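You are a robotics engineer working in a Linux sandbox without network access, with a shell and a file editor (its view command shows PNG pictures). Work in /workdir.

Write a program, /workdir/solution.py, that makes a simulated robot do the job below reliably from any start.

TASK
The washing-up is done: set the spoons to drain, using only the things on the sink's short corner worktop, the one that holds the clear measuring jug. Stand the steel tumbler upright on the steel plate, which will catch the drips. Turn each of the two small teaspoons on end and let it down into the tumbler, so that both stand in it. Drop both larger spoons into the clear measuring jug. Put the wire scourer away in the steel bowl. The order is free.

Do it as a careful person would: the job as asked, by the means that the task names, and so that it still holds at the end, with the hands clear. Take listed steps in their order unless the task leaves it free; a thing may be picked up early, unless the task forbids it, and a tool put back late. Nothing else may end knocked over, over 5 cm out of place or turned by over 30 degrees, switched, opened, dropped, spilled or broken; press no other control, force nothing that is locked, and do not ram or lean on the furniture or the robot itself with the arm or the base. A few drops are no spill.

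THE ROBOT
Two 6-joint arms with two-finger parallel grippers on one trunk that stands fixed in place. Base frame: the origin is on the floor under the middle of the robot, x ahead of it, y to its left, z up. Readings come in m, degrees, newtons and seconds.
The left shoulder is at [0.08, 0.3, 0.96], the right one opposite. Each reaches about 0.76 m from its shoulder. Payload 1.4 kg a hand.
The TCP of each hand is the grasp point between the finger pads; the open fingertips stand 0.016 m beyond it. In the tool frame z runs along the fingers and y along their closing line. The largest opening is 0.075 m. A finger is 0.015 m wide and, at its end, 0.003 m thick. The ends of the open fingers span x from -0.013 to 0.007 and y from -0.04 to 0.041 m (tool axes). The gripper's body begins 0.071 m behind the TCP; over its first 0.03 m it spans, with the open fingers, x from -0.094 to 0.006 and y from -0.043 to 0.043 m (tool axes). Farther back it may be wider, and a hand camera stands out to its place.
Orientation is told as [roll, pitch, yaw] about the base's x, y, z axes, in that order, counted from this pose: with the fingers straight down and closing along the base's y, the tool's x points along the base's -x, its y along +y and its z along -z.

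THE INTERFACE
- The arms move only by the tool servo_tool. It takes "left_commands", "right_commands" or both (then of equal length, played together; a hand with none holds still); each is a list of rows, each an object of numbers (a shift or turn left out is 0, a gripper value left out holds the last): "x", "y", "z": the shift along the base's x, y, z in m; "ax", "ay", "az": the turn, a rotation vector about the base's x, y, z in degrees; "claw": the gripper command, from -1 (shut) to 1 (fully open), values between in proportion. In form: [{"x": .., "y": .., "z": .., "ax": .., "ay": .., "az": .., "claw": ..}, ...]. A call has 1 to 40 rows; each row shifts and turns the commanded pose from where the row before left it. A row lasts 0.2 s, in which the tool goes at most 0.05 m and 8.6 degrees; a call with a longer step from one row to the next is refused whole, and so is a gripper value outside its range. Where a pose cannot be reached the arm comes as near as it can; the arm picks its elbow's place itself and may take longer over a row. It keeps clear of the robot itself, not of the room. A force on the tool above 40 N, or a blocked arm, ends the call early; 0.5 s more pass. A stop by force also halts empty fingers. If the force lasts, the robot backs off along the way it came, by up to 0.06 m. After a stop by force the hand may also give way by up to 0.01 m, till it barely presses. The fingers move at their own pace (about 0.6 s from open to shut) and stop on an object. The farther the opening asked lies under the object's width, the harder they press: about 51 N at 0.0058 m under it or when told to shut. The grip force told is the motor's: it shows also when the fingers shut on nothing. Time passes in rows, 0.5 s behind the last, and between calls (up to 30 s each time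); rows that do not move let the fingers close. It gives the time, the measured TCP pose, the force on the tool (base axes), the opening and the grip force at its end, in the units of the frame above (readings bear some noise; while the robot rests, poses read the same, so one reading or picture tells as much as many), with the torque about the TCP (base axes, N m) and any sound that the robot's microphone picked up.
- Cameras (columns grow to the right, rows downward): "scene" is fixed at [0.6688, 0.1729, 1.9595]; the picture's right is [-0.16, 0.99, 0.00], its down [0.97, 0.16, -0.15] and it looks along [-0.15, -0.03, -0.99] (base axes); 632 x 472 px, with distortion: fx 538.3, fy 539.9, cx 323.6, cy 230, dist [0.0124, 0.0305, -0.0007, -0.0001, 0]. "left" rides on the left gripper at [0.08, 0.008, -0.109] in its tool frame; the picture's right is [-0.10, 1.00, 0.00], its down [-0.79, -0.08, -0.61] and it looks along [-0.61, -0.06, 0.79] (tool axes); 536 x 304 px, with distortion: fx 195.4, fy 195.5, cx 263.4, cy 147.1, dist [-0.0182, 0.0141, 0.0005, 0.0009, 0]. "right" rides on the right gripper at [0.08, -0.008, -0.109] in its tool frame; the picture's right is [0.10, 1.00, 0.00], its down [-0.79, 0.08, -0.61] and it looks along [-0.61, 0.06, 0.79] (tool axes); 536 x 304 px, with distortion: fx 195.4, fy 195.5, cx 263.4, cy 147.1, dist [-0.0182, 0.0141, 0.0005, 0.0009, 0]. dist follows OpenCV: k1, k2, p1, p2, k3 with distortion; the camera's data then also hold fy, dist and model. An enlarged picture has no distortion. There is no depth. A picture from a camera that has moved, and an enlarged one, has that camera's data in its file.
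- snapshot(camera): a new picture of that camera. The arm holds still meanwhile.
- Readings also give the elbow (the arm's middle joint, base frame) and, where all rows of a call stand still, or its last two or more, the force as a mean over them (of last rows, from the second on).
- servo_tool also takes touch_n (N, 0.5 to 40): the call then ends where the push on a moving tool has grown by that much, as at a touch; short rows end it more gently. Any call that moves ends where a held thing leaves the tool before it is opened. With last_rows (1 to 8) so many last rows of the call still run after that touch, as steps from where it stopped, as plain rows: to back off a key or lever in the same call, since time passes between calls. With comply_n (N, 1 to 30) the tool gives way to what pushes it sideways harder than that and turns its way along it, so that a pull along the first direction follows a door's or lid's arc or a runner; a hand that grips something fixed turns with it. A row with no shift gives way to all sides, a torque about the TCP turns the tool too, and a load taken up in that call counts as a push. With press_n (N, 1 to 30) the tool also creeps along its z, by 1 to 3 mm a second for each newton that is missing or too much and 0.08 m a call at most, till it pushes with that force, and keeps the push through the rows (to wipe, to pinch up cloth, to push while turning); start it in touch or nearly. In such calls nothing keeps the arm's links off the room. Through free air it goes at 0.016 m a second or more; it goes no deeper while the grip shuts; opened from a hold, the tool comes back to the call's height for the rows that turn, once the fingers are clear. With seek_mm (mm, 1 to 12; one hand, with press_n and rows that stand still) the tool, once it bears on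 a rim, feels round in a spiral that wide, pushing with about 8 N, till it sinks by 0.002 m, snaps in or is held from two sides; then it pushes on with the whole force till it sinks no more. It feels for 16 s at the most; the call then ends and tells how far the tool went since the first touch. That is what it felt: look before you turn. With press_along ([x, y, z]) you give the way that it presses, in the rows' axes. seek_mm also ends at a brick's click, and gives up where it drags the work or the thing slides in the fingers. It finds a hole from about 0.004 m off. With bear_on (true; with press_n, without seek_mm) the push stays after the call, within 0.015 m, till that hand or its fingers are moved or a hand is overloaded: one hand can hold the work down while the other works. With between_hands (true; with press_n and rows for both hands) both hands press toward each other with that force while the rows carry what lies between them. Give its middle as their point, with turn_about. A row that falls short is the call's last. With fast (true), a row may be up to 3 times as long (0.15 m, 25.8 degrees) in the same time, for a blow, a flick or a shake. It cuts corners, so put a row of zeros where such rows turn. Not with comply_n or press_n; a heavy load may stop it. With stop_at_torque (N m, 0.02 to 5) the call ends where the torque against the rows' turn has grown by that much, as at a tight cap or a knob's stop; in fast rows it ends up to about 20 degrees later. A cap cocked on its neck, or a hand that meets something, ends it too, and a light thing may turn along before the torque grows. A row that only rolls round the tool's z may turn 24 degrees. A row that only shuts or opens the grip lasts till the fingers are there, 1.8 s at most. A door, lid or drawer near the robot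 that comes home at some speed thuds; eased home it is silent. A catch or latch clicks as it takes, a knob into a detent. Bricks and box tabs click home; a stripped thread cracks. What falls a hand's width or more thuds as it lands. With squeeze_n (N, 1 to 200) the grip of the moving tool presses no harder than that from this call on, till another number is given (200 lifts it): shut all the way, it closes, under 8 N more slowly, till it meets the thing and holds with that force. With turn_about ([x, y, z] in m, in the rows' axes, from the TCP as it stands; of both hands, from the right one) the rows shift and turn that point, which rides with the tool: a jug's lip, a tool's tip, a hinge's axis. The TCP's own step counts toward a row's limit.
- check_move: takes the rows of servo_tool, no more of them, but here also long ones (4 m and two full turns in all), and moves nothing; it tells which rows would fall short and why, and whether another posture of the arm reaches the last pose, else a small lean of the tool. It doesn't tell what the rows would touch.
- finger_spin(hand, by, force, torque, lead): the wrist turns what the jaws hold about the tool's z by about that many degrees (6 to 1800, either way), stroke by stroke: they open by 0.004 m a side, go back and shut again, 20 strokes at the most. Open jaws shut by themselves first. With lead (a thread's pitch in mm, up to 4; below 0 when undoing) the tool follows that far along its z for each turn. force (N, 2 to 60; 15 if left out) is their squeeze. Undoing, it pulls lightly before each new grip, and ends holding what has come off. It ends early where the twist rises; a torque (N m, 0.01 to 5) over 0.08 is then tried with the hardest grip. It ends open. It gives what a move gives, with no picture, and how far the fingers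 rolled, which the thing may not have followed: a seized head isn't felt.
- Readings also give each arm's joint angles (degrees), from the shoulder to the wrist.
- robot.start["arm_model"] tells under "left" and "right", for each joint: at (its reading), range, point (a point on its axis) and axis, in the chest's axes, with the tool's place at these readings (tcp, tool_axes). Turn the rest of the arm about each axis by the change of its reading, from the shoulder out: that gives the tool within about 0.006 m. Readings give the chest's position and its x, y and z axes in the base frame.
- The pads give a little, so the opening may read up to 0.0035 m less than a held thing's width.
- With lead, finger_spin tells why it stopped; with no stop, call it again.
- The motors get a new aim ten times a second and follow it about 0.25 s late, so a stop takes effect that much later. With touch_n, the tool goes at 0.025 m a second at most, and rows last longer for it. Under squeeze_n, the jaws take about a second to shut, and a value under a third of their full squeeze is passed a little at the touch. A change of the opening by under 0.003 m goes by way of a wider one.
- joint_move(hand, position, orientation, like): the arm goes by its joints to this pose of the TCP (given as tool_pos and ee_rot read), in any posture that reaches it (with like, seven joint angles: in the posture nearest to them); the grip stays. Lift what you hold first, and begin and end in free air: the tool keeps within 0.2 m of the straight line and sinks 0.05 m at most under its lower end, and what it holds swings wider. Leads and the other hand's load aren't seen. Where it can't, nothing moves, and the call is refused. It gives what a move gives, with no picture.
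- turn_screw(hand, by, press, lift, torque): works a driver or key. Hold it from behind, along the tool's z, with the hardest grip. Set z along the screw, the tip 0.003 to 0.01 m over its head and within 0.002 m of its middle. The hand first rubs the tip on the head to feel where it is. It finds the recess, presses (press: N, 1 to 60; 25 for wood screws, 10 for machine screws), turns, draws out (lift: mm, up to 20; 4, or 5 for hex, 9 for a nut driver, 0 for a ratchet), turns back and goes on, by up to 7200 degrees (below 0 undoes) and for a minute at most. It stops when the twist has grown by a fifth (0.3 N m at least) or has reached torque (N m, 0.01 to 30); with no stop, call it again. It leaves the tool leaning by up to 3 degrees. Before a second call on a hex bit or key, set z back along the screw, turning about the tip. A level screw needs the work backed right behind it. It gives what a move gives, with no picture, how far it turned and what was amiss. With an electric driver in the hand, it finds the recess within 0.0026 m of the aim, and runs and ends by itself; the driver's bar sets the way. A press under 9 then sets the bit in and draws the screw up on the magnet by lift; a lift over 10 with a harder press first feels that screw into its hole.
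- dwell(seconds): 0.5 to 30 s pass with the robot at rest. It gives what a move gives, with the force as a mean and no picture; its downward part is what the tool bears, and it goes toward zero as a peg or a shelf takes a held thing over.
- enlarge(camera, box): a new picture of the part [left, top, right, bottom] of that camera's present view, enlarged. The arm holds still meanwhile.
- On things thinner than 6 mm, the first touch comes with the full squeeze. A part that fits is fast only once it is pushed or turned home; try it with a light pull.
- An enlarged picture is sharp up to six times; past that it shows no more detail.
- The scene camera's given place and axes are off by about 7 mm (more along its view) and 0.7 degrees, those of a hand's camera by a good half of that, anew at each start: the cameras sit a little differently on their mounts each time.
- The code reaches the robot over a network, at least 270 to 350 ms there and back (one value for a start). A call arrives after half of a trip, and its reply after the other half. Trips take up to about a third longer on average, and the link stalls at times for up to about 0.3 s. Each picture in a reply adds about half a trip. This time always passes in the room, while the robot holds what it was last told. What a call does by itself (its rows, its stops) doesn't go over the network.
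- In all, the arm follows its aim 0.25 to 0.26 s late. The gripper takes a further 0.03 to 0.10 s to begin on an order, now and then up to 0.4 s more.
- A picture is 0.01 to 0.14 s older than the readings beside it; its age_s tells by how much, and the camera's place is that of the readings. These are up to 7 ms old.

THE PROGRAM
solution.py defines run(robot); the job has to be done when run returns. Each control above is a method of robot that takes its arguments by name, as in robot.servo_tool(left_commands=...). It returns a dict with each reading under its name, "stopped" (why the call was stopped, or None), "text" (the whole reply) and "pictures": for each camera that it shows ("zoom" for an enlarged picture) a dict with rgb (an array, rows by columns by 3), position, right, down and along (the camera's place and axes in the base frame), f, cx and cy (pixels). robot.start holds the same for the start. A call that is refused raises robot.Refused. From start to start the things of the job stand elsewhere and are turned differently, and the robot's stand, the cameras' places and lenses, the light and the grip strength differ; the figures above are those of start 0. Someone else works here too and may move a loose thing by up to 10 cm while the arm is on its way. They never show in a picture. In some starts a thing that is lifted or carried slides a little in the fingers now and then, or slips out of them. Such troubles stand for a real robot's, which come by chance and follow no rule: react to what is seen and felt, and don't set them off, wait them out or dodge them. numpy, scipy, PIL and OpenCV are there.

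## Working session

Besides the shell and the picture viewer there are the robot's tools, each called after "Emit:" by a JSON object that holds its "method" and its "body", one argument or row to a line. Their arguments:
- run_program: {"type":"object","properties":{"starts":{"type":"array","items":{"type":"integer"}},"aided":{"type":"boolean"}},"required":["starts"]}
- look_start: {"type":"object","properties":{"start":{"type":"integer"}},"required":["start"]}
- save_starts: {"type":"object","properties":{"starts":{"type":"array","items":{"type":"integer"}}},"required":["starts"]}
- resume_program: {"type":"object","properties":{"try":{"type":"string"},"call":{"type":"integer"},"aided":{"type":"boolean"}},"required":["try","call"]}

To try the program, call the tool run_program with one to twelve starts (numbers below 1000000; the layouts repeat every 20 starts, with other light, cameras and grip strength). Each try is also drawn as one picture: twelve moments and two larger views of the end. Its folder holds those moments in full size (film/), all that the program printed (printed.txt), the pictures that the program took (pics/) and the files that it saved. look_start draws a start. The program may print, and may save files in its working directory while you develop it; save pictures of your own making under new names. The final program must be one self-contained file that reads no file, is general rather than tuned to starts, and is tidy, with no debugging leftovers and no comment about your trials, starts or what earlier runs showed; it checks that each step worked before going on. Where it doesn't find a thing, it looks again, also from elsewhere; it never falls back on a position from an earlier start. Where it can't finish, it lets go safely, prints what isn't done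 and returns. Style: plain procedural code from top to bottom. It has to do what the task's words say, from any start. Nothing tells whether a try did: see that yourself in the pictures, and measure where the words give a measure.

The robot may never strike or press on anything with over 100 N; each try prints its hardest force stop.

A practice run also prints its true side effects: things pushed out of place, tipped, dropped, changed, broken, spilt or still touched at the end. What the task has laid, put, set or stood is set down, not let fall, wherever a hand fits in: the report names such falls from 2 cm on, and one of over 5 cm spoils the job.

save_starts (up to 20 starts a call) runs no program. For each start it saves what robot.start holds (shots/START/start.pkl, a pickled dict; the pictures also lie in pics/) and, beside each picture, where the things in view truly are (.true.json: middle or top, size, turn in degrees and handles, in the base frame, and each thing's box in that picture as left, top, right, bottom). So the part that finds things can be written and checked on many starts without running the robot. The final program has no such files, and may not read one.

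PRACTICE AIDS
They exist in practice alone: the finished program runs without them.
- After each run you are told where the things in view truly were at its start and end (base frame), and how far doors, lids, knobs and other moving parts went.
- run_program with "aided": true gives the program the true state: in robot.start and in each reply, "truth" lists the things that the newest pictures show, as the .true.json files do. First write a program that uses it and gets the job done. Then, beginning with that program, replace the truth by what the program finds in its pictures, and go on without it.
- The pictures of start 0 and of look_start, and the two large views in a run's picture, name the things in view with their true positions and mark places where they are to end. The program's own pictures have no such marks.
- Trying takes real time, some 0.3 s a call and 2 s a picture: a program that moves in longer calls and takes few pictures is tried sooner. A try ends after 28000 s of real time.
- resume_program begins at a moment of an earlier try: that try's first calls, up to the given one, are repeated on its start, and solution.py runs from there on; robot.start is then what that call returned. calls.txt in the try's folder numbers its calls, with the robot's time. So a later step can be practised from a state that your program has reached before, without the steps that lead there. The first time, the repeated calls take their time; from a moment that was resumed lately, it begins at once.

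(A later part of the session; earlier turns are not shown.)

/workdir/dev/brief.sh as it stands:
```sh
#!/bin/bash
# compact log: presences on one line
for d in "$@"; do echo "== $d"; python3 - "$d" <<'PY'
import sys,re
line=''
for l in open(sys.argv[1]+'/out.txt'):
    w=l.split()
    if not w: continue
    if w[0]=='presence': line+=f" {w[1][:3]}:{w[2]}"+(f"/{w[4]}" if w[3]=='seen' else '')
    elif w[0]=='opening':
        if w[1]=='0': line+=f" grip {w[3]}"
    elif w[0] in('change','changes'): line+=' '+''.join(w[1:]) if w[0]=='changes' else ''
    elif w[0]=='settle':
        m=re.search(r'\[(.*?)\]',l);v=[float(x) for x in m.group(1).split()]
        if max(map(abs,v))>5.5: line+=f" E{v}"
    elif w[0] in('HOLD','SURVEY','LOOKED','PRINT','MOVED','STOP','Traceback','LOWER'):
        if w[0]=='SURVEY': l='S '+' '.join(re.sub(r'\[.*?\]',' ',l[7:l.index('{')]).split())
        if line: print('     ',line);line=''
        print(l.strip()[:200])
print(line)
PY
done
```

```bash
cd /workdir && cp /tmp/final_025.py solution.py && cp /tmp/final_025.py /workdir/final_025.bak && python3 -c "import ast;ast.parse(open('solution.py').read())" && wc -l solution.py src/*.py && ls && bash dev/brief.sh runs/026_start169 | head -80
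```

```text
  1529 solution.py
   116 src/10_base.py
   195 src/20_arm.py
   476 src/30_view.py
   127 src/40_sight.py
   325 src/50_plan.py
   282 src/60_job.py
  3050 total
dev
final_025.bak
pics
runs
shots
solution.py
src
start0
view
== runs/026_start169
S pla 0.91 bow 0.91 jug 0.66 tum 0.96 sco 0.53 tea 0.87 tea 0.85 spo 0.83 spo 0.82
S pla 0.91 bow 0.91 jug 0.66 tum 0.96 sco 0.54 tea 0.87 tea 0.85 spo 0.83 spo 0.82
       [('jug',0),('tumbler',0)]
LOOKED left 6 [-0.45  0.23 -0.55  5.69  1.39  2.4   0.47] 9 9 n37 t70.4
HOLD tumbler left cost 0.0/0.1 beta 25 end -1 lever 0.073 width 0.0660  n37 t70.4
       tum:0.97 tum:0.97 tum:0.97 tum:0.97 tum:0.97 tum:0.97 tum:0.17
PRINT take: the tumbler no longer shows where it was n61 t112.2
S pla 0.91 bow 0.91 jug 0.66 tum 0.96 sco 0.54 tea 0.87 tea 0.85 spo 0.83 spo 0.82
       [('jug',0),('tumbler',727)]
HOLD tumbler left cost 1.0/1.1 beta 25 end -1 lever 0.063 width 0.0660  n74 t123.7
       tum:0.97 tum:0.97 tum:0.97 tum:0.97 tum:0.97 tum:0.97 tum:0.94 grip 0.0643 pla:0.92
LOWER -14/-24 -7/-23 5/9 err [ 4. -0.  5.] gap 6  entry off [-14.  -3.  -5.] low -6 tilt 0 n107 t189.1
S pla 0.91 bow 0.91 jug 0.66 tum 0.79 sco 0.53 tea 0.86 tea 0.85 spo 0.83 spo 0.82
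       [('jug',0),('tumbler',592)]
HOLD teaspoon left cost 0.6/0.9 beta -10 end -1 lever 0.119 width 0.0288  n123 t203.8
       tea:0.65/54 tea:0.44/54 tea:0.62/55 tea:0.63/54 grip 0.0275 tum:0.86
LOWER -1/-17 2/-15 3/8 -1/6 1/8 -1/7 1/7 0/8 err [-0.  0.  0.] gap 14  entry off [ 0. -4.  1.] low -0 tilt 77/78 n152 t265.3
S pla 0.91 bow 0.91 jug 0.66 tum 0.74 sco 0.53 tea 0.85 spo 0.83 spo 0.82
       [('jug',0),('tumbler',235)]
HOLD teaspoon left cost 0.7/2.8 beta -10 end 1 lever 0.092 width 0.0068  n168 t280.3
       tea:0.82/63 tea:0.76/63 tea:0.81/65 tea:0.76/63 grip 0.0066 tum:0.72
LOWER -4/-16 -2/-18 -1/-19 1/-18 -5/-0 2/5 -2/4 6/10 -2/8 err [-0.  0. -2.] gap 18  entry off [-5. -5. -3.] low -5 tilt 72/72 n193 t349.4
S pla 0.91 bow 0.91 jug 0.66 tum 0.69 sco 0.53 spo 0.83 spo 0.82
       [('jug',0),('tumbler',446)]
HOLD scourer left cost 0.0/6.2 beta 60 end -1 lever 0.027 width 0.0380  n209 t364.5
       sco:0.53 sco:0.54 sco:0.59 sco:0.59 grip 0.0362 bow:0.91
LOWER -19/-16 -0/-16 -7/-0 8/8 err [ 1. -1.  8.] gap 25  entry off [-12.   4.  -1.] low -15 tilt 28 n230 t421.3
S pla 0.91 bow 0.91 jug 0.66 tum 0.69 sco 0.62 spo 0.83 spo 0.82
       [('jug',0),('tumbler',0)]
HOLD spoon left cost 0.9/2.6 beta -20 end -1 lever 0.165 width 0.0389  n246 t434.5
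       spo:0.42/45 spo:0.40/46 spo:0.38/44 spo:0.41/45 grip 0.0374
MOVED spoon [ 758.  203. 1085.] tilt 84 from [528. 230. 829.] hand 0.1 n 260 t 480.4
       jug:0.66
MOVED spoon [ 759.  204. 1063.] tilt 83 from [ 758.  203. 1085.] hand 0.1 n 264 t 486.6
LOWER -7/-18 -2/-18 1/-15 -1/-16 -4/-2 -2/-1 2/5 -4/6 -3/5 -1/4 -0/4 err [-1.  1. -0.] gap 16  entry off [-6. -2.  1.] low -1 tilt 84/84 n274 t501.3
MOVED spoon [770. 206. 904.] tilt 53 from [749. 200. 933.] hand 0.131 n 277 t 504.8
S pla 0.91 bow 0.91 jug 0.66 tum 0.69 sco 0.62 spo 0.83
       [('jug',1721),('tumbler',0)]
HOLD spoon left cost 2.5/4.5 beta -30 end -1 lever 0.161 width 0.0389  n290 t515.4
       spo:0.53/48 spo:0.43/48 spo:0.41/47 spo:0.46/47 grip 0.0361 jug:0.77
LOWER -11/-3 -14/-22 -3/-16 -3/-0 1/6 -5/3 -4/4 -5/4 -3/2 -6/3 1/4 -3/1 -4/6 err [-1. -1. -4.] gap 12  entry off [-4. -2.  1.] low 0 tilt 85/85 n318 t585.5
S pla 0.91 bow 0.91 jug 0.68 tum 0.69 sco 0.62
       [('jug',3515),('tumbler',0)]
PRINT The job is done. n334 t600.2
```

```bash
cd /workdir && cat src/10_base.py src/20_arm.py
```

```text
"""Sets the spoons to drain.

The scene camera's enlarged pictures are joined into a top view of the worktop, in which the things are
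found by their outlines. The hand cameras are located on that view by the worktop's speckle, and this
calibrates the arms. Grasps and releases are chosen for reach and clearance. Every round begins with a
new look, so whatever was moved or dropped meanwhile is dealt with where it then is.
"""
import contextlib
import itertools

import cv2
import numpy as np
from scipy.ndimage import map_coordinates
from scipy.optimize import least_squares
from scipy.spatial.transform import Rotation

# Lengths are in m and angles in radians. A pose is a pair (position, rotation matrix).
DEG = np.pi / 180
UP = np.array([0.0, 0.0, 1.0])
TOP = 0.82  # height of the worktop

# Round things: radius at the foot, radius at the rim, height, thickness of the floor.
SHAPES = {
    "plate": (0.088, 0.105, 0.020, 0.004),
    "bowl": (0.038, 0.067, 0.051, 0.006),
    "jug": (0.048, 0.0605, 0.145, 0.006),
    "tumbler": (0.0285, 0.0345, 0.092, 0.004),
    "scourer": (0.034, 0.034, 0.035, 0.0),
}
# Spoons: length, and half width and height along it from the handle's end, as shares of the length.
LENGTHS = {"spoon": 0.189, "teaspoon": 0.140}
SPOON_WIDTH = ([0, 0.01, 0.03, 0.06, 0.2, 0.4, 0.62, 0.67, 0.70, 0.74, 0.79, 0.84, 0.90, 0.95, 0.98, 1],
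               [0.005, 0.02, 0.032, 0.034, 0.031, 0.022, 0.0145, 0.017, 0.04, 0.075, 0.097, 0.103, 0.092, 0.065,
                0.04, 0.012])
SPOON_HEIGHT = ([0, 0.1, 0.2, 0.365, 0.5, 0.64, 0.7, 0.84, 1],
                [0.03, 0.015, 0.02, 0.05, 0.078, 0.098, 0.09, 0.065, 0.035])


# ---------------------------------------------------------------- geometry

def norm(v):
    return np.sqrt(np.einsum("...i,...i", v, v))


def unit(v):
    return v / (norm(v)[..., None] + 1e-12)


def vector(*parts):
    return np.stack(np.broadcast_arrays(*parts), -1).astype(float)


def level(angle):
    """The horizontal direction at this angle."""
    return vector(np.cos(angle), np.sin(angle), 0.0)


def bearing(v):
    return np.arctan2(v[..., 1], v[..., 0])


def combinations(*choices):
    """One array for each of the choices, holding all their combinations."""
    return np.array(list(itertools.product(*choices)), float).T


def about(axis, angle):
    """Rotations about the x, y or z axis (0, 1, 2)."""
    i, j = (axis + 1) % 3, (axis + 2) % 3
    R = np.zeros(np.shape(angle) + (3, 3))
    R[..., axis, axis] = 1
    R[..., i, i] = R[..., j, j] = np.cos(angle)
    R[..., j, i] = np.sin(angle)
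    R[..., i, j] = -np.sin(angle)
    return R


def turn(rotation_vector):
    return Rotation.from_rotvec(rotation_vector).as_matrix()


def turn_of(R):
    return Rotation.from_matrix(R).as_rotvec()


def back(R):
    return np.swapaxes(R, -1, -2)


def attitude(heading, pitch, roll=0.0):
    """The tool pointing along the heading and by pitch below the horizontal."""
    return about(2, heading) @ about(1, np.pi / 2 + pitch) @ about(2, roll)


def camera_axes(picture):
    u, _, v = np.linalg.svd(np.array([picture["right"], picture["down"], picture["along"]]).T)
    return u @ v


def posed(picture, position, axes):
    """The same picture, taken from another place."""
    return dict(picture, position=position, right=axes[:, 0], down=axes[:, 1], along=axes[:, 2])


def project(picture, points):
    """Columns and rows at which the points show."""
    rel = points - picture["position"]
    depth = np.maximum(rel @ picture["along"], 1e-3)
    x, y = np.clip(rel @ picture["right"] / depth, -3, 3), np.clip(rel @ picture["down"] / depth, -3, 3)
    k1, k2, p1, p2, k3 = picture.get("dist", np.zeros(5))
    r2 = x * x + y * y
    gain = 1 + r2 * (k1 + r2 * (k2 + r2 * k3))
    x, y = x * gain + 2 * p1 * x * y + p2 * (r2 + 2 * x * x), y * gain + p1 * (r2 + 2 * y * y) + 2 * p2 * x * y
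    return vector(picture["f"] * x + picture["cx"], picture.get("fy", picture["f"]) * y + picture["cy"])


# ---------------------------------------------------------------- the arms

SHOULDERS = {"left": np.array([0.06, 0.3, 0.96]), "right": np.array([0.06, -0.3, 0.96])}
UPPER_ARM, FOREARM, WRIST, HAND = np.array([[0, 0, 0.264], [-0.06, 0, 0.245], [0, 0, 0.0739], [0.044, 0, 0.1664]])
JOINT_RANGES = np.array([[-85, -45, 24, -80, -78, -108], [85, 112, 168, 80, 78, 108]]) * DEG
WIDEST = 0.075
# How far the true arm may differ from its readings: the joints' zeros, the wrist's sag, the tool's shift and
# turn, and the shift, turn and scale of the top view about its middle.
ERROR_SIZES = np.r_[np.array([1, 1, 1.5, 5, 1, 4, 0.6]) * DEG, [0.008] * 3, [0.007] * 3, [0.025] * 3, [0.012] * 3, 0.01]
MIDDLE = np.array([0.5, 0.2, TOP])


def links(side, q):
    """The places of the elbow, the wrist and the wrist's motor, and the tool's pose, for joint angles."""
    swing = about(2, q[..., 0])
    upper, fore, wrist = (swing @ about(1, q[..., 1:end].sum(-1)) for end in (2, 3, 4))
    hand = wrist @ about(0, -q[..., 4]) @ about(2, q[..., 5])
    elbow = SHOULDERS[side] + swing @ [0.02, 0, 0] + upper @ UPPER_ARM
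    knuckle = elbow + fore @ FOREARM
    motor = knuckle + wrist @ (WRIST - [0.068, 0, 0])
    return np.stack([elbow, knuckle, motor], -2), (knuckle + wrist @ WRIST + hand @ HAND, hand)


def solve_joints(side, pose):
    """Joint angles for a pose; out of reach they come with the elbow stretched beyond its range."""
    position, R = pose
    wrist = position - R @ HAND - SHOULDERS[side]
    swing = bearing(wrist)
    local = about(2, -swing) @ R
    pitch = np.arctan2(local[..., 0, 2], local[..., 2, 2]) % (2 * np.pi)
    out, up = norm(wrist[..., :2]) - 0.02 - WRIST[2] * np.sin(pitch), wrist[..., 2] - WRIST[2] * np.cos(pitch)
    a, b = norm(UPPER_ARM), norm(FOREARM)
    bend = np.arccos(np.clip((out ** 2 + up ** 2 - a ** 2 - b ** 2) / (2 * a * b), -1, 1))
    lean = np.arctan2(out, up) - np.arctan2(b * np.sin(bend), a + b * np.cos(bend))
    elbow = bend + np.arctan2(-FOREARM[0], FOREARM[2])
    return vector(swing, lean, elbow, pitch - lean - elbow, np.arcsin(np.clip(local[..., 1, 2], -1, 1)),
                  np.arctan2(local[..., 1, 0], local[..., 1, 1]))


def spare_range(q):
    """The angle by which the joint nearest to its limit is short of it."""
    return np.minimum(q - JOINT_RANGES[0], JOINT_RANGES[1] - q).min(-1)


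def joint_errors(errors, q):
    return errors[:6] + errors[6] * np.sin(q[..., 1:4].sum(-1, keepdims=True)) * np.eye(6)[3]


def pose_at(arm, q):
    """Where the tool is in the top view's frame when the joints read q."""
    errors = arm["errors"]
    position, R = links(arm["side"], q + joint_errors(errors, q))[1]
    tilt = turn(errors[16:19])
    position = MIDDLE + errors[13:16] + (1 + errors[19]) * (position + R @ errors[7:10] - MIDDLE) @ tilt.T
    return position, tilt @ R @ turn(errors[10:13])


def camera_at(arm, q):
    position, R = pose_at(arm, q)
    return position + (1 + arm["errors"][19]) * R @ arm["mount"][0], R @ arm["mount"][1]


def joints_for(arm, pose):
    """The inverse of pose_at."""
    errors = arm["errors"]
    tilt = turn(errors[16:19])
    R = tilt.T @ pose[1] @ turn(errors[10:13]).T
    position = MIDDLE + (pose[0] - MIDDLE - errors[13:16]) @ tilt / (1 + errors[19]) - R @ errors[7:10]
    q = solve_joints(arm["side"], (position, R))
    return q - joint_errors(errors, q)


def tool_pose(arm):
    return pose_at(arm, arm["joints"])


def read_pose(reply, side):
    R = Rotation.from_euler("xyz", reply[side + "_ee_rot"], degrees=True).as_matrix() @ about(1, np.pi)
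    return np.array(reply[side + "_tool_pos"]), R


def read_arm(arm, reply):
    """The joint angles are worked out from the tool's pose, which is told more finely."""
    arm["joints"] = solve_joints(arm["side"], read_pose(reply, arm["side"]))
    arm["opening"] = reply[arm["side"] + "_gripper_width"]


def make_arm(robot, side):
    arm = {"robot": robot, "side": side, "errors": np.zeros(len(ERROR_SIZES)), "sightings": []}
    read_arm(arm, robot.start)
    arm["aim"] = arm["joints"]
    picture, (position, R) = robot.start["pictures"][side], read_pose(robot.start, side)
    arm["mount"] = (R.T @ (picture["position"] - position), R.T @ camera_axes(picture))
    return arm


def around_shoulder(arm, heading, distance, height, pitch, roll=0.0):
    """A pose that points away from the shoulder; its angles are given in degrees."""
    position = SHOULDERS[arm["side"]] + distance * level(heading * DEG)
    return np.r_[position[:2], height], attitude(heading * DEG, pitch * DEG, roll * DEG)


# ---------------------------------------------------------------- moving

FAST, STEADY, SLOW = 0.04, 0.024, 0.008  # the longest step of a row
# The least by which each joint trails its aim when it turns forward and backward.
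LAG = np.array([[0.1, 0.55, -0.1, 0.3, 0.2, 0.25], [0, -0.55, -0.4, -0.1, -0.25, -0.15]]) * DEG


def servo(arm, rows):
    """Plays rows. A call that is refused or cut short sets the aim to where the arm is and raises RuntimeError."""
    robot, side = arm["robot"], arm["side"]
    for first in range(0, len(rows), 40):
        try:
            reply = robot.servo_tool(**{side + "_commands": rows[first:first + 40]})
            trouble = "a row fell short" if "out of reach" in reply["text"] else None
        except robot.Refused as refusal:
            reply, trouble = robot.dwell(seconds=0.5), refusal
        read_arm(arm, reply)
        if trouble:
            with contextlib.suppress(robot.Refused):
                robot.joint_move(hand=side, position=reply[side + "_tool_pos"], orientation=reply[side + "_ee_rot"],
                                 like=reply[side + "_joint angles"])
        if trouble or reply["stopped"]:
            arm["aim"] = arm["joints"]
            raise RuntimeError(f"the {side} arm stopped: {trouble or reply['stopped']}")


def steps_of(arm, path):
    """The shifts and turns of the tool from each point of a path of joint angles to the next."""
    positions, R = links(arm["side"], path)[1]
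    return np.diff(positions, axis=0), turn_of(R[1:] @ back(R[:-1]))


def follow(arm, path, step):
    """Moves the aim along a path of joint angles, starting and ending softly. A stretched arm is left to settle."""
    path = np.vstack([arm["aim"], path])
    shifts, turns = steps_of(arm, path)
    done = np.r_[0, np.cumsum(np.maximum(norm(shifts) / step, norm(turns) / min(7.5 * DEG, step / 0.2)) + 1e-6)]
    time = np.linspace(0, 1, int(1.3 * done[-1]) + 2)
    share = 0.5 * time + 0.5 * time ** 2 * (3 - 2 * time)
    shifts, turns = steps_of(arm, vector(*(np.interp(share * done[-1], done, angles) for angles in path.T)))
    arm["aim"] = path[-1]
    rows = [dict(zip(("x", "y", "z", "ax", "ay", "az"), row)) for row in np.c_[shifts, turns / DEG].tolist()]
    servo(arm, rows + [{}] * (6 if path[-1, 2] < 45 * DEG else 0))


def set_opening(arm, opening):
    servo(arm, [{"claw": float(2 * opening / WIDEST - 1)}, {}, {}])


def through(*stations, count=24):
    """A path of joint angles with straight stretches between the stations."""
    return np.vstack([np.linspace(a, b, count) for a, b in zip(stations, stations[1:])])


def straight(start, end, count=12):
    """Poses on the straight line between two poses, or between each pair of many."""
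    share = np.linspace(0, 1, count).reshape((-1,) + (1,) * start[0].ndim)
    turns = share * turn_of(end[1] @ back(start[1]))
    return (start[0] + share * (end[0] - start[0]),
            turn(turns.reshape(-1, 3)).reshape(turns.shape + (3,)) @ start[1])


def slide_to(arm, pose, step):
    """Moves the tool straight to a pose, allowing for the joints' lag behind their aim."""
    path = joints_for(arm, straight(tool_pose(arm), pose))
    if spare_range(path[-1]) < -4 * DEG:
        raise RuntimeError("a pose is out of reach")
    lag, way = arm["aim"] - arm["joints"], path[-1] - path[len(path) // 2]
    lag = np.select([way > 0.05 * DEG, way < -0.05 * DEG], [np.maximum(lag, LAG[0]), np.minimum(lag, LAG[1])], lag)
    follow(arm, path + np.clip(lag, -2.5 * DEG, 2.5 * DEG), step)


def held_up(arm):
    """How far the tool is above its aim. In free air that is no more than the joints' lag."""
    return steps_of(arm, np.array([arm["aim"], arm["joints"]]))[0][0, 2]


def settle(arm, pose, tolerance, tries=4):
    """Corrects the aim until the tool is at the pose, within a tolerance along each of the tool's axes."""
    for _ in range(tries):
        if np.all(np.abs((pose[0] - tool_pose(arm)[0]) @ pose[1]) < tolerance):
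            break
        slide_to(arm, pose, SLOW)


def lower(arm, end):
    """Lowers the load in short steps until the tool is at a pose or the load stands on something."""
    start = tool_pose(arm)
    for done, pose in enumerate(list(zip(*straight(start, end, 2 + int(norm(end[0] - start[0]) / 0.015))))[1:]):
        slide_to(arm, pose, SLOW)
        if done and held_up(arm) > 0.016 and tool_pose(arm)[0][2] > pose[0][2] + 0.006:
            follow(arm, arm["joints"], SLOW)
            break
```

```bash
cd /workdir && cat src/50_plan.py
```

```text
# ---------------------------------------------------------------- keeping clear

TRUNK = ((-0.2, -0.36, 0.0), (0.1, 0.36, 0.98))
NO_LOAD = np.zeros((0, 3))


def hand_shape(arm, opening, load=NO_LOAD):
    """Balls (x, y, z, radius) in the tool's frame for the gripper and its load; thin parts have no radius."""
    z = np.arange(0.016, -0.056, -0.005)
    edge = np.interp(z, [-0.05, -0.04, -0.02, 0.016], [-0.108, -0.09, -0.055, -0.013])
    outer = opening / 2 + np.interp(z, [-0.055, -0.005, 0.016], [0.033, 0.007, 0.003])
    finger = np.vstack([vector(x, y, z, 0) for x, y in ((0.007, opening / 2), (0.007, outer), (edge, opening / 2),
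                                                        (edge / 2, outer))])
    body = combinations((-0.083, -0.06, -0.035, -0.01), (-0.028, 0, 0.028), (-0.082,), (0.02,)).T
    rest = [[-0.044, 0, -0.125, 0.04], [-0.044, 0, -0.166, 0.05], [0.02, 0, -0.118, 0.012], [0.05, 0, -0.118, 0.012],
            np.r_[arm["mount"][0] + [0.006, 0, -0.009], 0.022]]
    return np.vstack([finger, finger * [1, -1, 1, 1], body, rest, np.c_[load, np.zeros(len(load))]])


def box_distance(points, low, high):
    return norm(np.maximum(np.maximum(low - points, points - high), 0))


def distance_from(thing, points, thin=False):
    """How far points are from a thing. Points marked as thin may be inside a vessel and brush a spoon there."""
    kind, local = thing["kind"], (points - thing["at"]) @ about(2, thing["yaw"])
    if kind in LENGTHS:
        local = local / LENGTHS[kind]
        return LENGTHS[kind] * np.minimum(box_distance(local, (-0.5, -0.034, 0), (0.2, 0.034, 0.1)),
                                          box_distance(local, (0.2, -0.103, 0), (0.5, 0.103, 0.1)))
    foot, rim, height, _ = SHAPES[kind]
    if thing.get("lying"):
        return box_distance(local, (-height / 2, -rim, 0), (height / 2, rim, 2 * rim))
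    waist = 0.058 if kind == "bowl" else 0.6 * foot + 0.4 * rim
    beside = norm(local[..., :2]) - np.interp(local[..., 2], [0, 0.4 * height, height], [foot, waist, rim])
    above = np.maximum(local[..., 2] - height, 0)
    distance = np.hypot(np.where(thin, beside, np.maximum(beside, 0)), above)
    if kind == "jug":
        distance = np.minimum(distance, box_distance(local, (0.056, -0.014, 0.03), (0.103, 0.014, 0.137)))
        distance = np.minimum(distance, box_distance(local, (-0.073, -0.015, 0.125), (-0.058, 0.015, 0.145)))
    if thing.get("spoons") and thin is False:
        distance = np.minimum(distance, np.hypot(np.maximum(beside - 0.02, 0), np.maximum(above - 0.035, 0)))
    elif "standing" in thing:
        gap = norm(points[..., None, :] - thing["standing"]).min(-1)
        distance = np.minimum(distance, np.where(thin, 0.004 + gap / 2, gap - 0.008))
    return distance


def clearance(arm, scene, q, shape, target=None, landing=False):
    """The least gap between the arm and the room. When landing, the thin parts may reach the worktop."""
    position, R = pose_at(arm, q)
    parts, (read_position, _) = links(arm["side"], q + joint_errors(arm["errors"], q))
    points = position[..., None, :] + np.concatenate([shape[:, :3] @ back(R), parts - read_position[..., None, :]], -2)
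    radii = np.r_[shape[:, 3], 0.06, 0.055, 0.042]
    (x, y, z), sensed = np.moveaxis(points, -1, 0), radii + (0.016 if landing else 0.04)
    gaps = np.where(landing & (radii == 0), 1.0, z - TOP)
    gaps = np.minimum(gaps, np.minimum(inside_by(scene["bounds"], "wall", points), box_distance(points, *TRUNK)))
    for thing in scene["things"]:
        reach, height = (0.11, 0.18) if thing["kind"] in ("jug", "tumbler") else (0.11, 0.05)
        near = (x - thing["at"][0]) ** 2 + (y - thing["at"][1]) ** 2 < (reach + sensed) ** 2
        near &= z < TOP + height + sensed
        if near.any():
            thin = np.broadcast_to(radii == 0, near.shape)[near] if thing is target or thing["kind"] == "plate" else False
            gaps[near] = np.minimum(gaps[near], distance_from(thing, points[near], thin))
    return (gaps - radii).min(-1)


def crowding(room, least, ample):
    """A cost that is 0 with ample room, 1 with the least, and infinite with less."""
    return np.where(room < least, np.inf, np.clip((ample - room) / (ample - least), 0, 1) ** 2)


def choose(arm, scene, poses, costs, shape, target=None, least=np.inf):
    """Index and cost of the best of many short moves, given as poses by step and by move."""
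    q = joints_for(arm, poses)
    costs = costs + 1.5 * crowding(spare_range(q).min(0), 0, 8 * DEG)
    order, best = np.argsort(costs)[:np.sum(costs < least)], None
    for some in np.array_split(order, len(order) // 30 + 1):
        totals = costs[some]
        for steps in (q[-1:], q[-3:-2], q):  # two steps rule out most moves
            some, totals = some[totals < least], totals[totals < least]
            if len(some):
                gaps = clearance(arm, scene, steps[:, some], shape, target, landing=True).min(0)
                totals = costs[some] + 5 * crowding(gaps, 0.003, 0.016)
        if np.any(totals < least):
            best, least = some[np.argmin(totals)], totals.min()
    return (0, np.inf) if best is None else (best, least)


def travel(arm, scene, goal, load=NO_LOAD, rises=(0, 5, 10, 18, 30)):
    """Goes to joint angles through free air, rising on the way as far as needed. A load stays over the worktop."""
    shape, start = hand_shape(arm, arm["opening"], load), arm["joints"]
    best, least = None, np.inf
    for first, last in sorted(itertools.product(rises, repeat=2), key=sum):
        cost = 0.01 * (first + last)
        if cost >= least:
            break
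        raised = [np.clip(q + rise * DEG * np.array([0, -1, 0, 1, 0, 0]), *JOINT_RANGES)
                  for q, rise in ((start, first), (goal, last))]
        path = through(start, *raised, goal)
        gaps = clearance(arm, scene, path, shape)
        positions = pose_at(arm, path)[0]
        lengths = np.r_[0, norm(np.diff(positions, axis=0))]
        cost += 60 * np.sum(lengths * crowding(gaps, min(0.002, gaps[0] - 0.002), 0.04).clip(0, 1e6))
        if len(load):
            cost += 20 * np.sum(lengths * ~on_worktop(scene["bounds"], positions, 0.0))
        if cost < least:
            best, least = path, cost
    if least > 100:
        raise RuntimeError("there is no free way")
    follow(arm, best, STEADY if len(load) else FAST)


# ---------------------------------------------------------------- choosing grasps and releases

# Where a spoon may be gripped, as a share of its length, and which end then goes down (1 for the bowl).
SPOON_GRIPS = [(0.22, 1), (0.28, 1), (0.35, 1), (0.42, 1), (0.5, 1), (0.58, 1), (0.42, -1), (0.5, -1), (0.84, -1)]
TAPER = 4 * DEG  # the slope of the tumbler's wall


def reach_heading(arm, point):
    return bearing(point - SHOULDERS[arm["side"]])


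def body_points(thing):
    """Points on a thing where it is. The first is the middle of its foot or the end of its handle."""
    kind = thing["kind"]
    if kind in LENGTHS:
        share = np.r_[0, np.linspace(0.03, 0.97, 22), 1]
        local = np.vstack([spoon_points(kind, share, -1), spoon_points(kind, share, 1)])
    else:
        foot, rim, height, _ = SHAPES[kind]
        rings = ((0, 0.015), (0.5, 0.026), (1, 0.015)) if kind == "scourer" else ((0, foot), (0.5, foot), (1, rim))
        local = np.vstack([np.zeros(3)] + [ring(share * height * UP, radius, 12) for share, radius in rings])
        if thing.get("lying"):
            local = (local - height / 2 * UP) @ about(1, np.pi / 2 - TAPER).T + (foot + rim) / 2 * UP
    return thing["at"] + local @ about(2, thing["yaw"]).T


def make_hold(arm, scene, thing, poses, costs, width, pitch, end=-1):
    """The best of some grasps that hold a thing in the same way, across this width, or None.

    The thing's lower end is toward the tool's x, and it stands upright when the tool has the given pitch.
    """
    opening = width + 0.02 if thing["kind"] in LENGTHS else WIDEST
    above = (poses[0] - 0.07 * poses[1][..., 2], poses[1])
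    way = straight(above, poses, 4)
    costs = costs + 12 * crowding(joints_for(arm, way)[..., 2].min(0), JOINT_RANGES[0, 2], 48 * DEG)  # a stretched elbow
    index, cost = choose(arm, apart_from(scene, thing), way, costs, hand_shape(arm, opening))
    if cost == np.inf:
        return None
    hold = {"arm": arm, "thing": thing, "cost": cost, "width": width, "opening": opening, "pitch": pitch, "end": end,
            "above": (above[0][index], above[1][index]), "grasp": (poses[0][index], poses[1][index])}
    return dict(hold, load=load_in_hand(thing, hold["grasp"]))


def load_in_hand(thing, pose):
    """The thing's points in the tool's frame, once the fingers have centred it."""
    load = (body_points(thing) - pose[0]) @ pose[1]
    if thing["kind"] in LENGTHS:
        load[:, 1] -= np.tile(load[:, 1].reshape(2, -1).mean(0), 2)
    else:
        load[:, 1] -= load[1:, 1].mean()
    return load


def spoon_holds(arm, scene, spoon):
    """Pinches from above, with the fingers tilted along the spoon and, for more reach, across it."""
    kind, holds = spoon["kind"], []
    across = np.array([0, 5, -5, 10, -10, 20, -20, 30, -30, 40, -40]) * DEG
    for (share, end), tilt in itertools.product(SPOON_GRIPS, np.arange(-40, 21, 10) * DEG):
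        if share == 0.5 and end == -1 and tilt > 0:
            continue
        pinch = spoon["at"] + about(2, spoon["yaw"]) @ spoon_points(kind, share)
        width = 2 * LENGTHS[kind] * np.interp(share, *SPOON_WIDTH)
        R = turn(across[:, None] * level(spoon["yaw"])) @ attitude(spoon["yaw"] + (end > 0) * np.pi, np.pi / 2 + tilt)
        tip = np.array([-0.003 - 0.01 * np.clip(tilt / (20 * DEG), -1, 1), 0, 0.016])
        corners = combinations((-0.013, 0.007), (-width / 2 - 0.013, width / 2 + 0.013), (0.016,)).T - tip
        lowest = (corners @ back(R))[..., 2].min(-1)
        bite = np.minimum((pinch[2] - spoon["at"][2] - 0.0005 + lowest) / -R[:, 2, 2], 0.02 if scene["failed"] else 0.009)
        positions = pinch + bite[:, None] * R[..., 2] - R @ tip
        costs = 2 * crowding(bite, 0.003, 0.008) + np.abs(across) / (12 * DEG) + (tilt / (30 * DEG)) ** 2
        costs += 0.5 * (share > 0.7)
        holds.append(make_hold(arm, scene, spoon, (positions, R), costs, width, tilt, end))
    return holds


def round_holds(arm, scene, thing):
    """Grasps across a round thing: the scourer from any side, the tumbler from the side or, lying, from above."""
    holds, swing, width = [], np.arange(-90, 91, 10) * DEG, 0.066 if thing["kind"] == "tumbler" else 0.038
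    if thing.get("lying"):
        across = np.arange(-40, 41, 10) * DEG
        costs = np.abs(across) / (30 * DEG)
        for end, tilt, along in itertools.product((-1, 1), np.arange(-30, 31, 10) * DEG, (-0.01, 0.01, 0.02)):
            R = turn(across[:, None] * level(thing["yaw"])) @ attitude(thing["yaw"] + (end > 0) * np.pi, np.pi / 2 + tilt)
            positions = thing["at"] + along * level(thing["yaw"]) + 0.032 * UP + 0.004 * R[..., 2]
            holds.append(make_hold(arm, scene, thing, (positions, R), costs, width, tilt + TAPER, end))
        return holds
    if thing["kind"] == "tumbler":
        choices = itertools.product(np.arange(10, 46, 5) * DEG, (0.055, 0.065, 0.075))
    else:
        choices = itertools.product(np.arange(40, 91, 10) * DEG, (SHAPES["scourer"][2] / 2,))
    for pitch, height in choices:
        R = attitude(reach_heading(arm, thing["at"]) + swing, pitch)
        positions = thing["at"] + height * UP + R @ ([0, 0, 0.004] if thing["kind"] == "tumbler" else [-0.003, 0, -0.009])
        holds.append(make_hold(arm, scene, thing, (positions, R), (swing / (40 * DEG)) ** 2, width, pitch))
    return holds


def lower_end(hold):
    return hold["load"][len(hold["load"]) // 2 - 1 if hold["end"] > 0 else 0] * [1, 0, 1]


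def release_choices(kind, target):
    """Ways to put a load down, and their costs.

    A way is the hand's swing from the arm's line, the load's lean at the end and the share of it at the entry,
    how far it stays short of the target's middle and aside from it, and the height at which it is let go.
    """
    swings = np.array([0, 15, -15, 35, -35]) * DEG
    if kind == "tumbler":
        ways = combinations(swings, [0], [1], np.arange(0, 0.041, 0.01), [0], [-0.002])
        return ways, (ways[3] / 0.035) ** 2
    if kind == "scourer":
        ways = combinations(swings, np.arange(-40, 21, 4) * DEG, [1], np.arange(-0.016, 0.03, 0.008), [0],
                            [0.002, 0.005, 0.008, 0.011, 0.015, 0.02, 0.026, 0.032])
        return ways, (ways[1] / (30 * DEG)) ** 2 + (ways[3] / 0.02) ** 2 + (ways[5] / 0.007) ** 2
    room, height = SHAPES[target["kind"]][0] - 0.012, 0.012 if kind == "teaspoon" else 0.02
    ways = combinations(swings, np.arange(-12, 31, 6) * DEG, [1, 0.3], room * np.array([0, 0.35, 0.7, 1]),
                        room * np.array([0, 0.55, -0.55] if target.get("spoons") else [0]),
                        height * np.array([0.5, 1, 1.6, 2.4]))
    return ways, (ways[1] / (20 * DEG) - 0.6) ** 2 + 0.2 * (1 - ways[2]) + 0.3 * (ways[4] != 0) + (ways[5] / height) ** 2


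def plan_release(hold, scene, target, least=np.inf):
    """The poses between which the load is lowered into or onto its target, and their cost."""
    arm, kind = hold["arm"], hold["thing"]["kind"]
    _, _, height, floor = SHAPES[target["kind"]]
    (swing, lean, first_lean, short, aside, fall), costs = release_choices(kind, target)
    heading = reach_heading(arm, target["at"]) + swing
    R = attitude(heading, hold["pitch"] + lean * [first_lean, np.ones_like(lean)])
    offset = short[:, None] * level(heading) + aside[:, None] * level(heading + np.pi / 2)
    plumb = (short[:, None] > 0) & (kind not in LENGTHS)  # otherwise the entry is nearer to the middle
    positions = target["at"] - np.array([np.where(plumb, offset, 0.3 * offset), offset])
    positions -= R @ (hold["load"][1:].mean(0) if kind == "scourer" else lower_end(hold))
    heights = np.broadcast_arrays(height + (0.055 if target.get("spoons") else 0.025), floor + fall)
    positions[..., 2] = target["at"][2] + heights - (R[..., 2, :] @ hold["load"].T).min(-1)
    if kind == "tumbler":
        costs += 100 * crowding(0.8 + short - norm(target["at"] - SHOULDERS[arm["side"]]), -1, 0.1)
    poses = straight(*zip(positions, R), 7)
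    shape = hand_shape(arm, letting_go(hold), hold["load"])
    index, cost = choose(arm, scene, poses, costs + (swing / (30 * DEG)) ** 2, shape, target, least)
    return list(zip(positions[:, index], R[:, index])), cost


def letting_go(hold):
    """The opening that frees the load."""
    return hold["opening"] + (0.012 if hold["thing"]["kind"] in LENGTHS and hold["end"] < 0 else 0)


def lies(thing):
    return thing["kind"] in LENGTHS or thing.get("lying")


def awkwardness(arm, thing):
    """0 for a thing that lies near and well: a spoon in line with the arm, the tumbler with its foot to the wall."""
    angle = thing["yaw"] - reach_heading(arm, thing["at"])
    distance = norm((thing["at"] - SHOULDERS[arm["side"]])[..., :2])
    askew = np.sin(angle) if thing["kind"] in LENGTHS else 2 * np.sin(angle / 2 + np.pi / 4)
    return np.abs(askew) + 10 * np.maximum(distance - 0.38, 0)


def plan_laying(hold, scene):
    """The poses between which the load is laid down on free worktop, to be easier to take, and their cost."""
    arm, thing = hold["arm"], hold["thing"]
    heading, distance, yaw = combinations(np.arange(-60, 61, 8) * DEG, [0.3, 0.34, 0.38], np.arange(-160, 161, 20) * DEG)
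    places = SHOULDERS[arm["side"]] + distance[:, None] * level(heading)
    places[:, 2] = TOP + 0.002
    R = about(2, yaw) @ hold["grasp"][1]
    positions = places + about(2, yaw) @ (hold["grasp"][0] - thing["at"])
    points = positions[:, None] + hold["load"] @ back(R)
    room = np.min([distance_from(other, points) for other in scene["things"]]
                  + [inside_by(scene["bounds"], name, points) for name in scene["bounds"]], (0, 2))
    awkward = awkwardness(arm, dict(thing, at=places, yaw=thing["yaw"] + yaw))
    costs = 3 * crowding(room, 0.01, 0.08) + 2 * norm(places - thing["at"]) + 0.1 * np.abs(yaw) + 4 * awkward
    costs[awkward > awkwardness(arm, thing) - 0.15] = np.inf
    poses = straight((positions + 0.04 * UP, R), (positions, R), 3)
    index, cost = choose(arm, scene, poses, costs, hand_shape(arm, hold["opening"], hold["load"]))
    return list(zip(poses[0][::2, index], poses[1][::2, index])), cost


def same_place(thing, other):
    return thing["kind"] == other["kind"] and norm(thing["at"] - other["at"]) < 0.005


def setbacks(scene, hold):
    """A cost for the failures with this thing where it is, highest for those with a like grasp."""
    position, R = hold["grasp"]
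    return sum(1 + 2 * (norm(position - other["grasp"][0]) < 0.008 and norm(turn_of(R @ other["grasp"][1].T)) < 6 * DEG)
               for other in scene["failed"] if same_place(hold["thing"], other["thing"]))


def can_stand(hold):
    """Whether raising the hand stands the load up: a spoon must be pinched level, the tumbler with its foot first."""
    return abs(hold["grasp"][1][2, 1]) < 0.2 if hold["thing"]["kind"] in LENGTHS else hold["end"] < 0


def plan_step(arms, scene, thing, target):
    """The best hold for bringing a thing to its target, or else for laying it where it is easier to take."""
    holds = []
    for arm in arms:
        found = (spoon_holds if thing["kind"] in LENGTHS else round_holds)(arm, scene, thing)
        holds += [dict(hold, cost=hold["cost"] + (arm["side"] == "right") + setbacks(scene, hold))
                  for hold in found if hold]
    scene, best, least = apart_from(scene, thing), None, np.inf
    for hold in sorted(holds, key=lambda hold: hold["cost"]):
        if hold["cost"] < least and can_stand(hold):
            cost = hold["cost"] + plan_release(hold, scene, target, min(least, 35) - hold["cost"])[1]
            if cost < least:
                best, least = dict(hold, target=target, total=cost), cost
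        if lies(thing) and hold["cost"] + 6 < least and awkwardness(hold["arm"], thing) > 0.5:
            cost = hold["cost"] + 6 + plan_laying(hold, scene)[1]
            if cost < least:
                best, least = dict(hold, target=None, total=cost), cost
    return best
```

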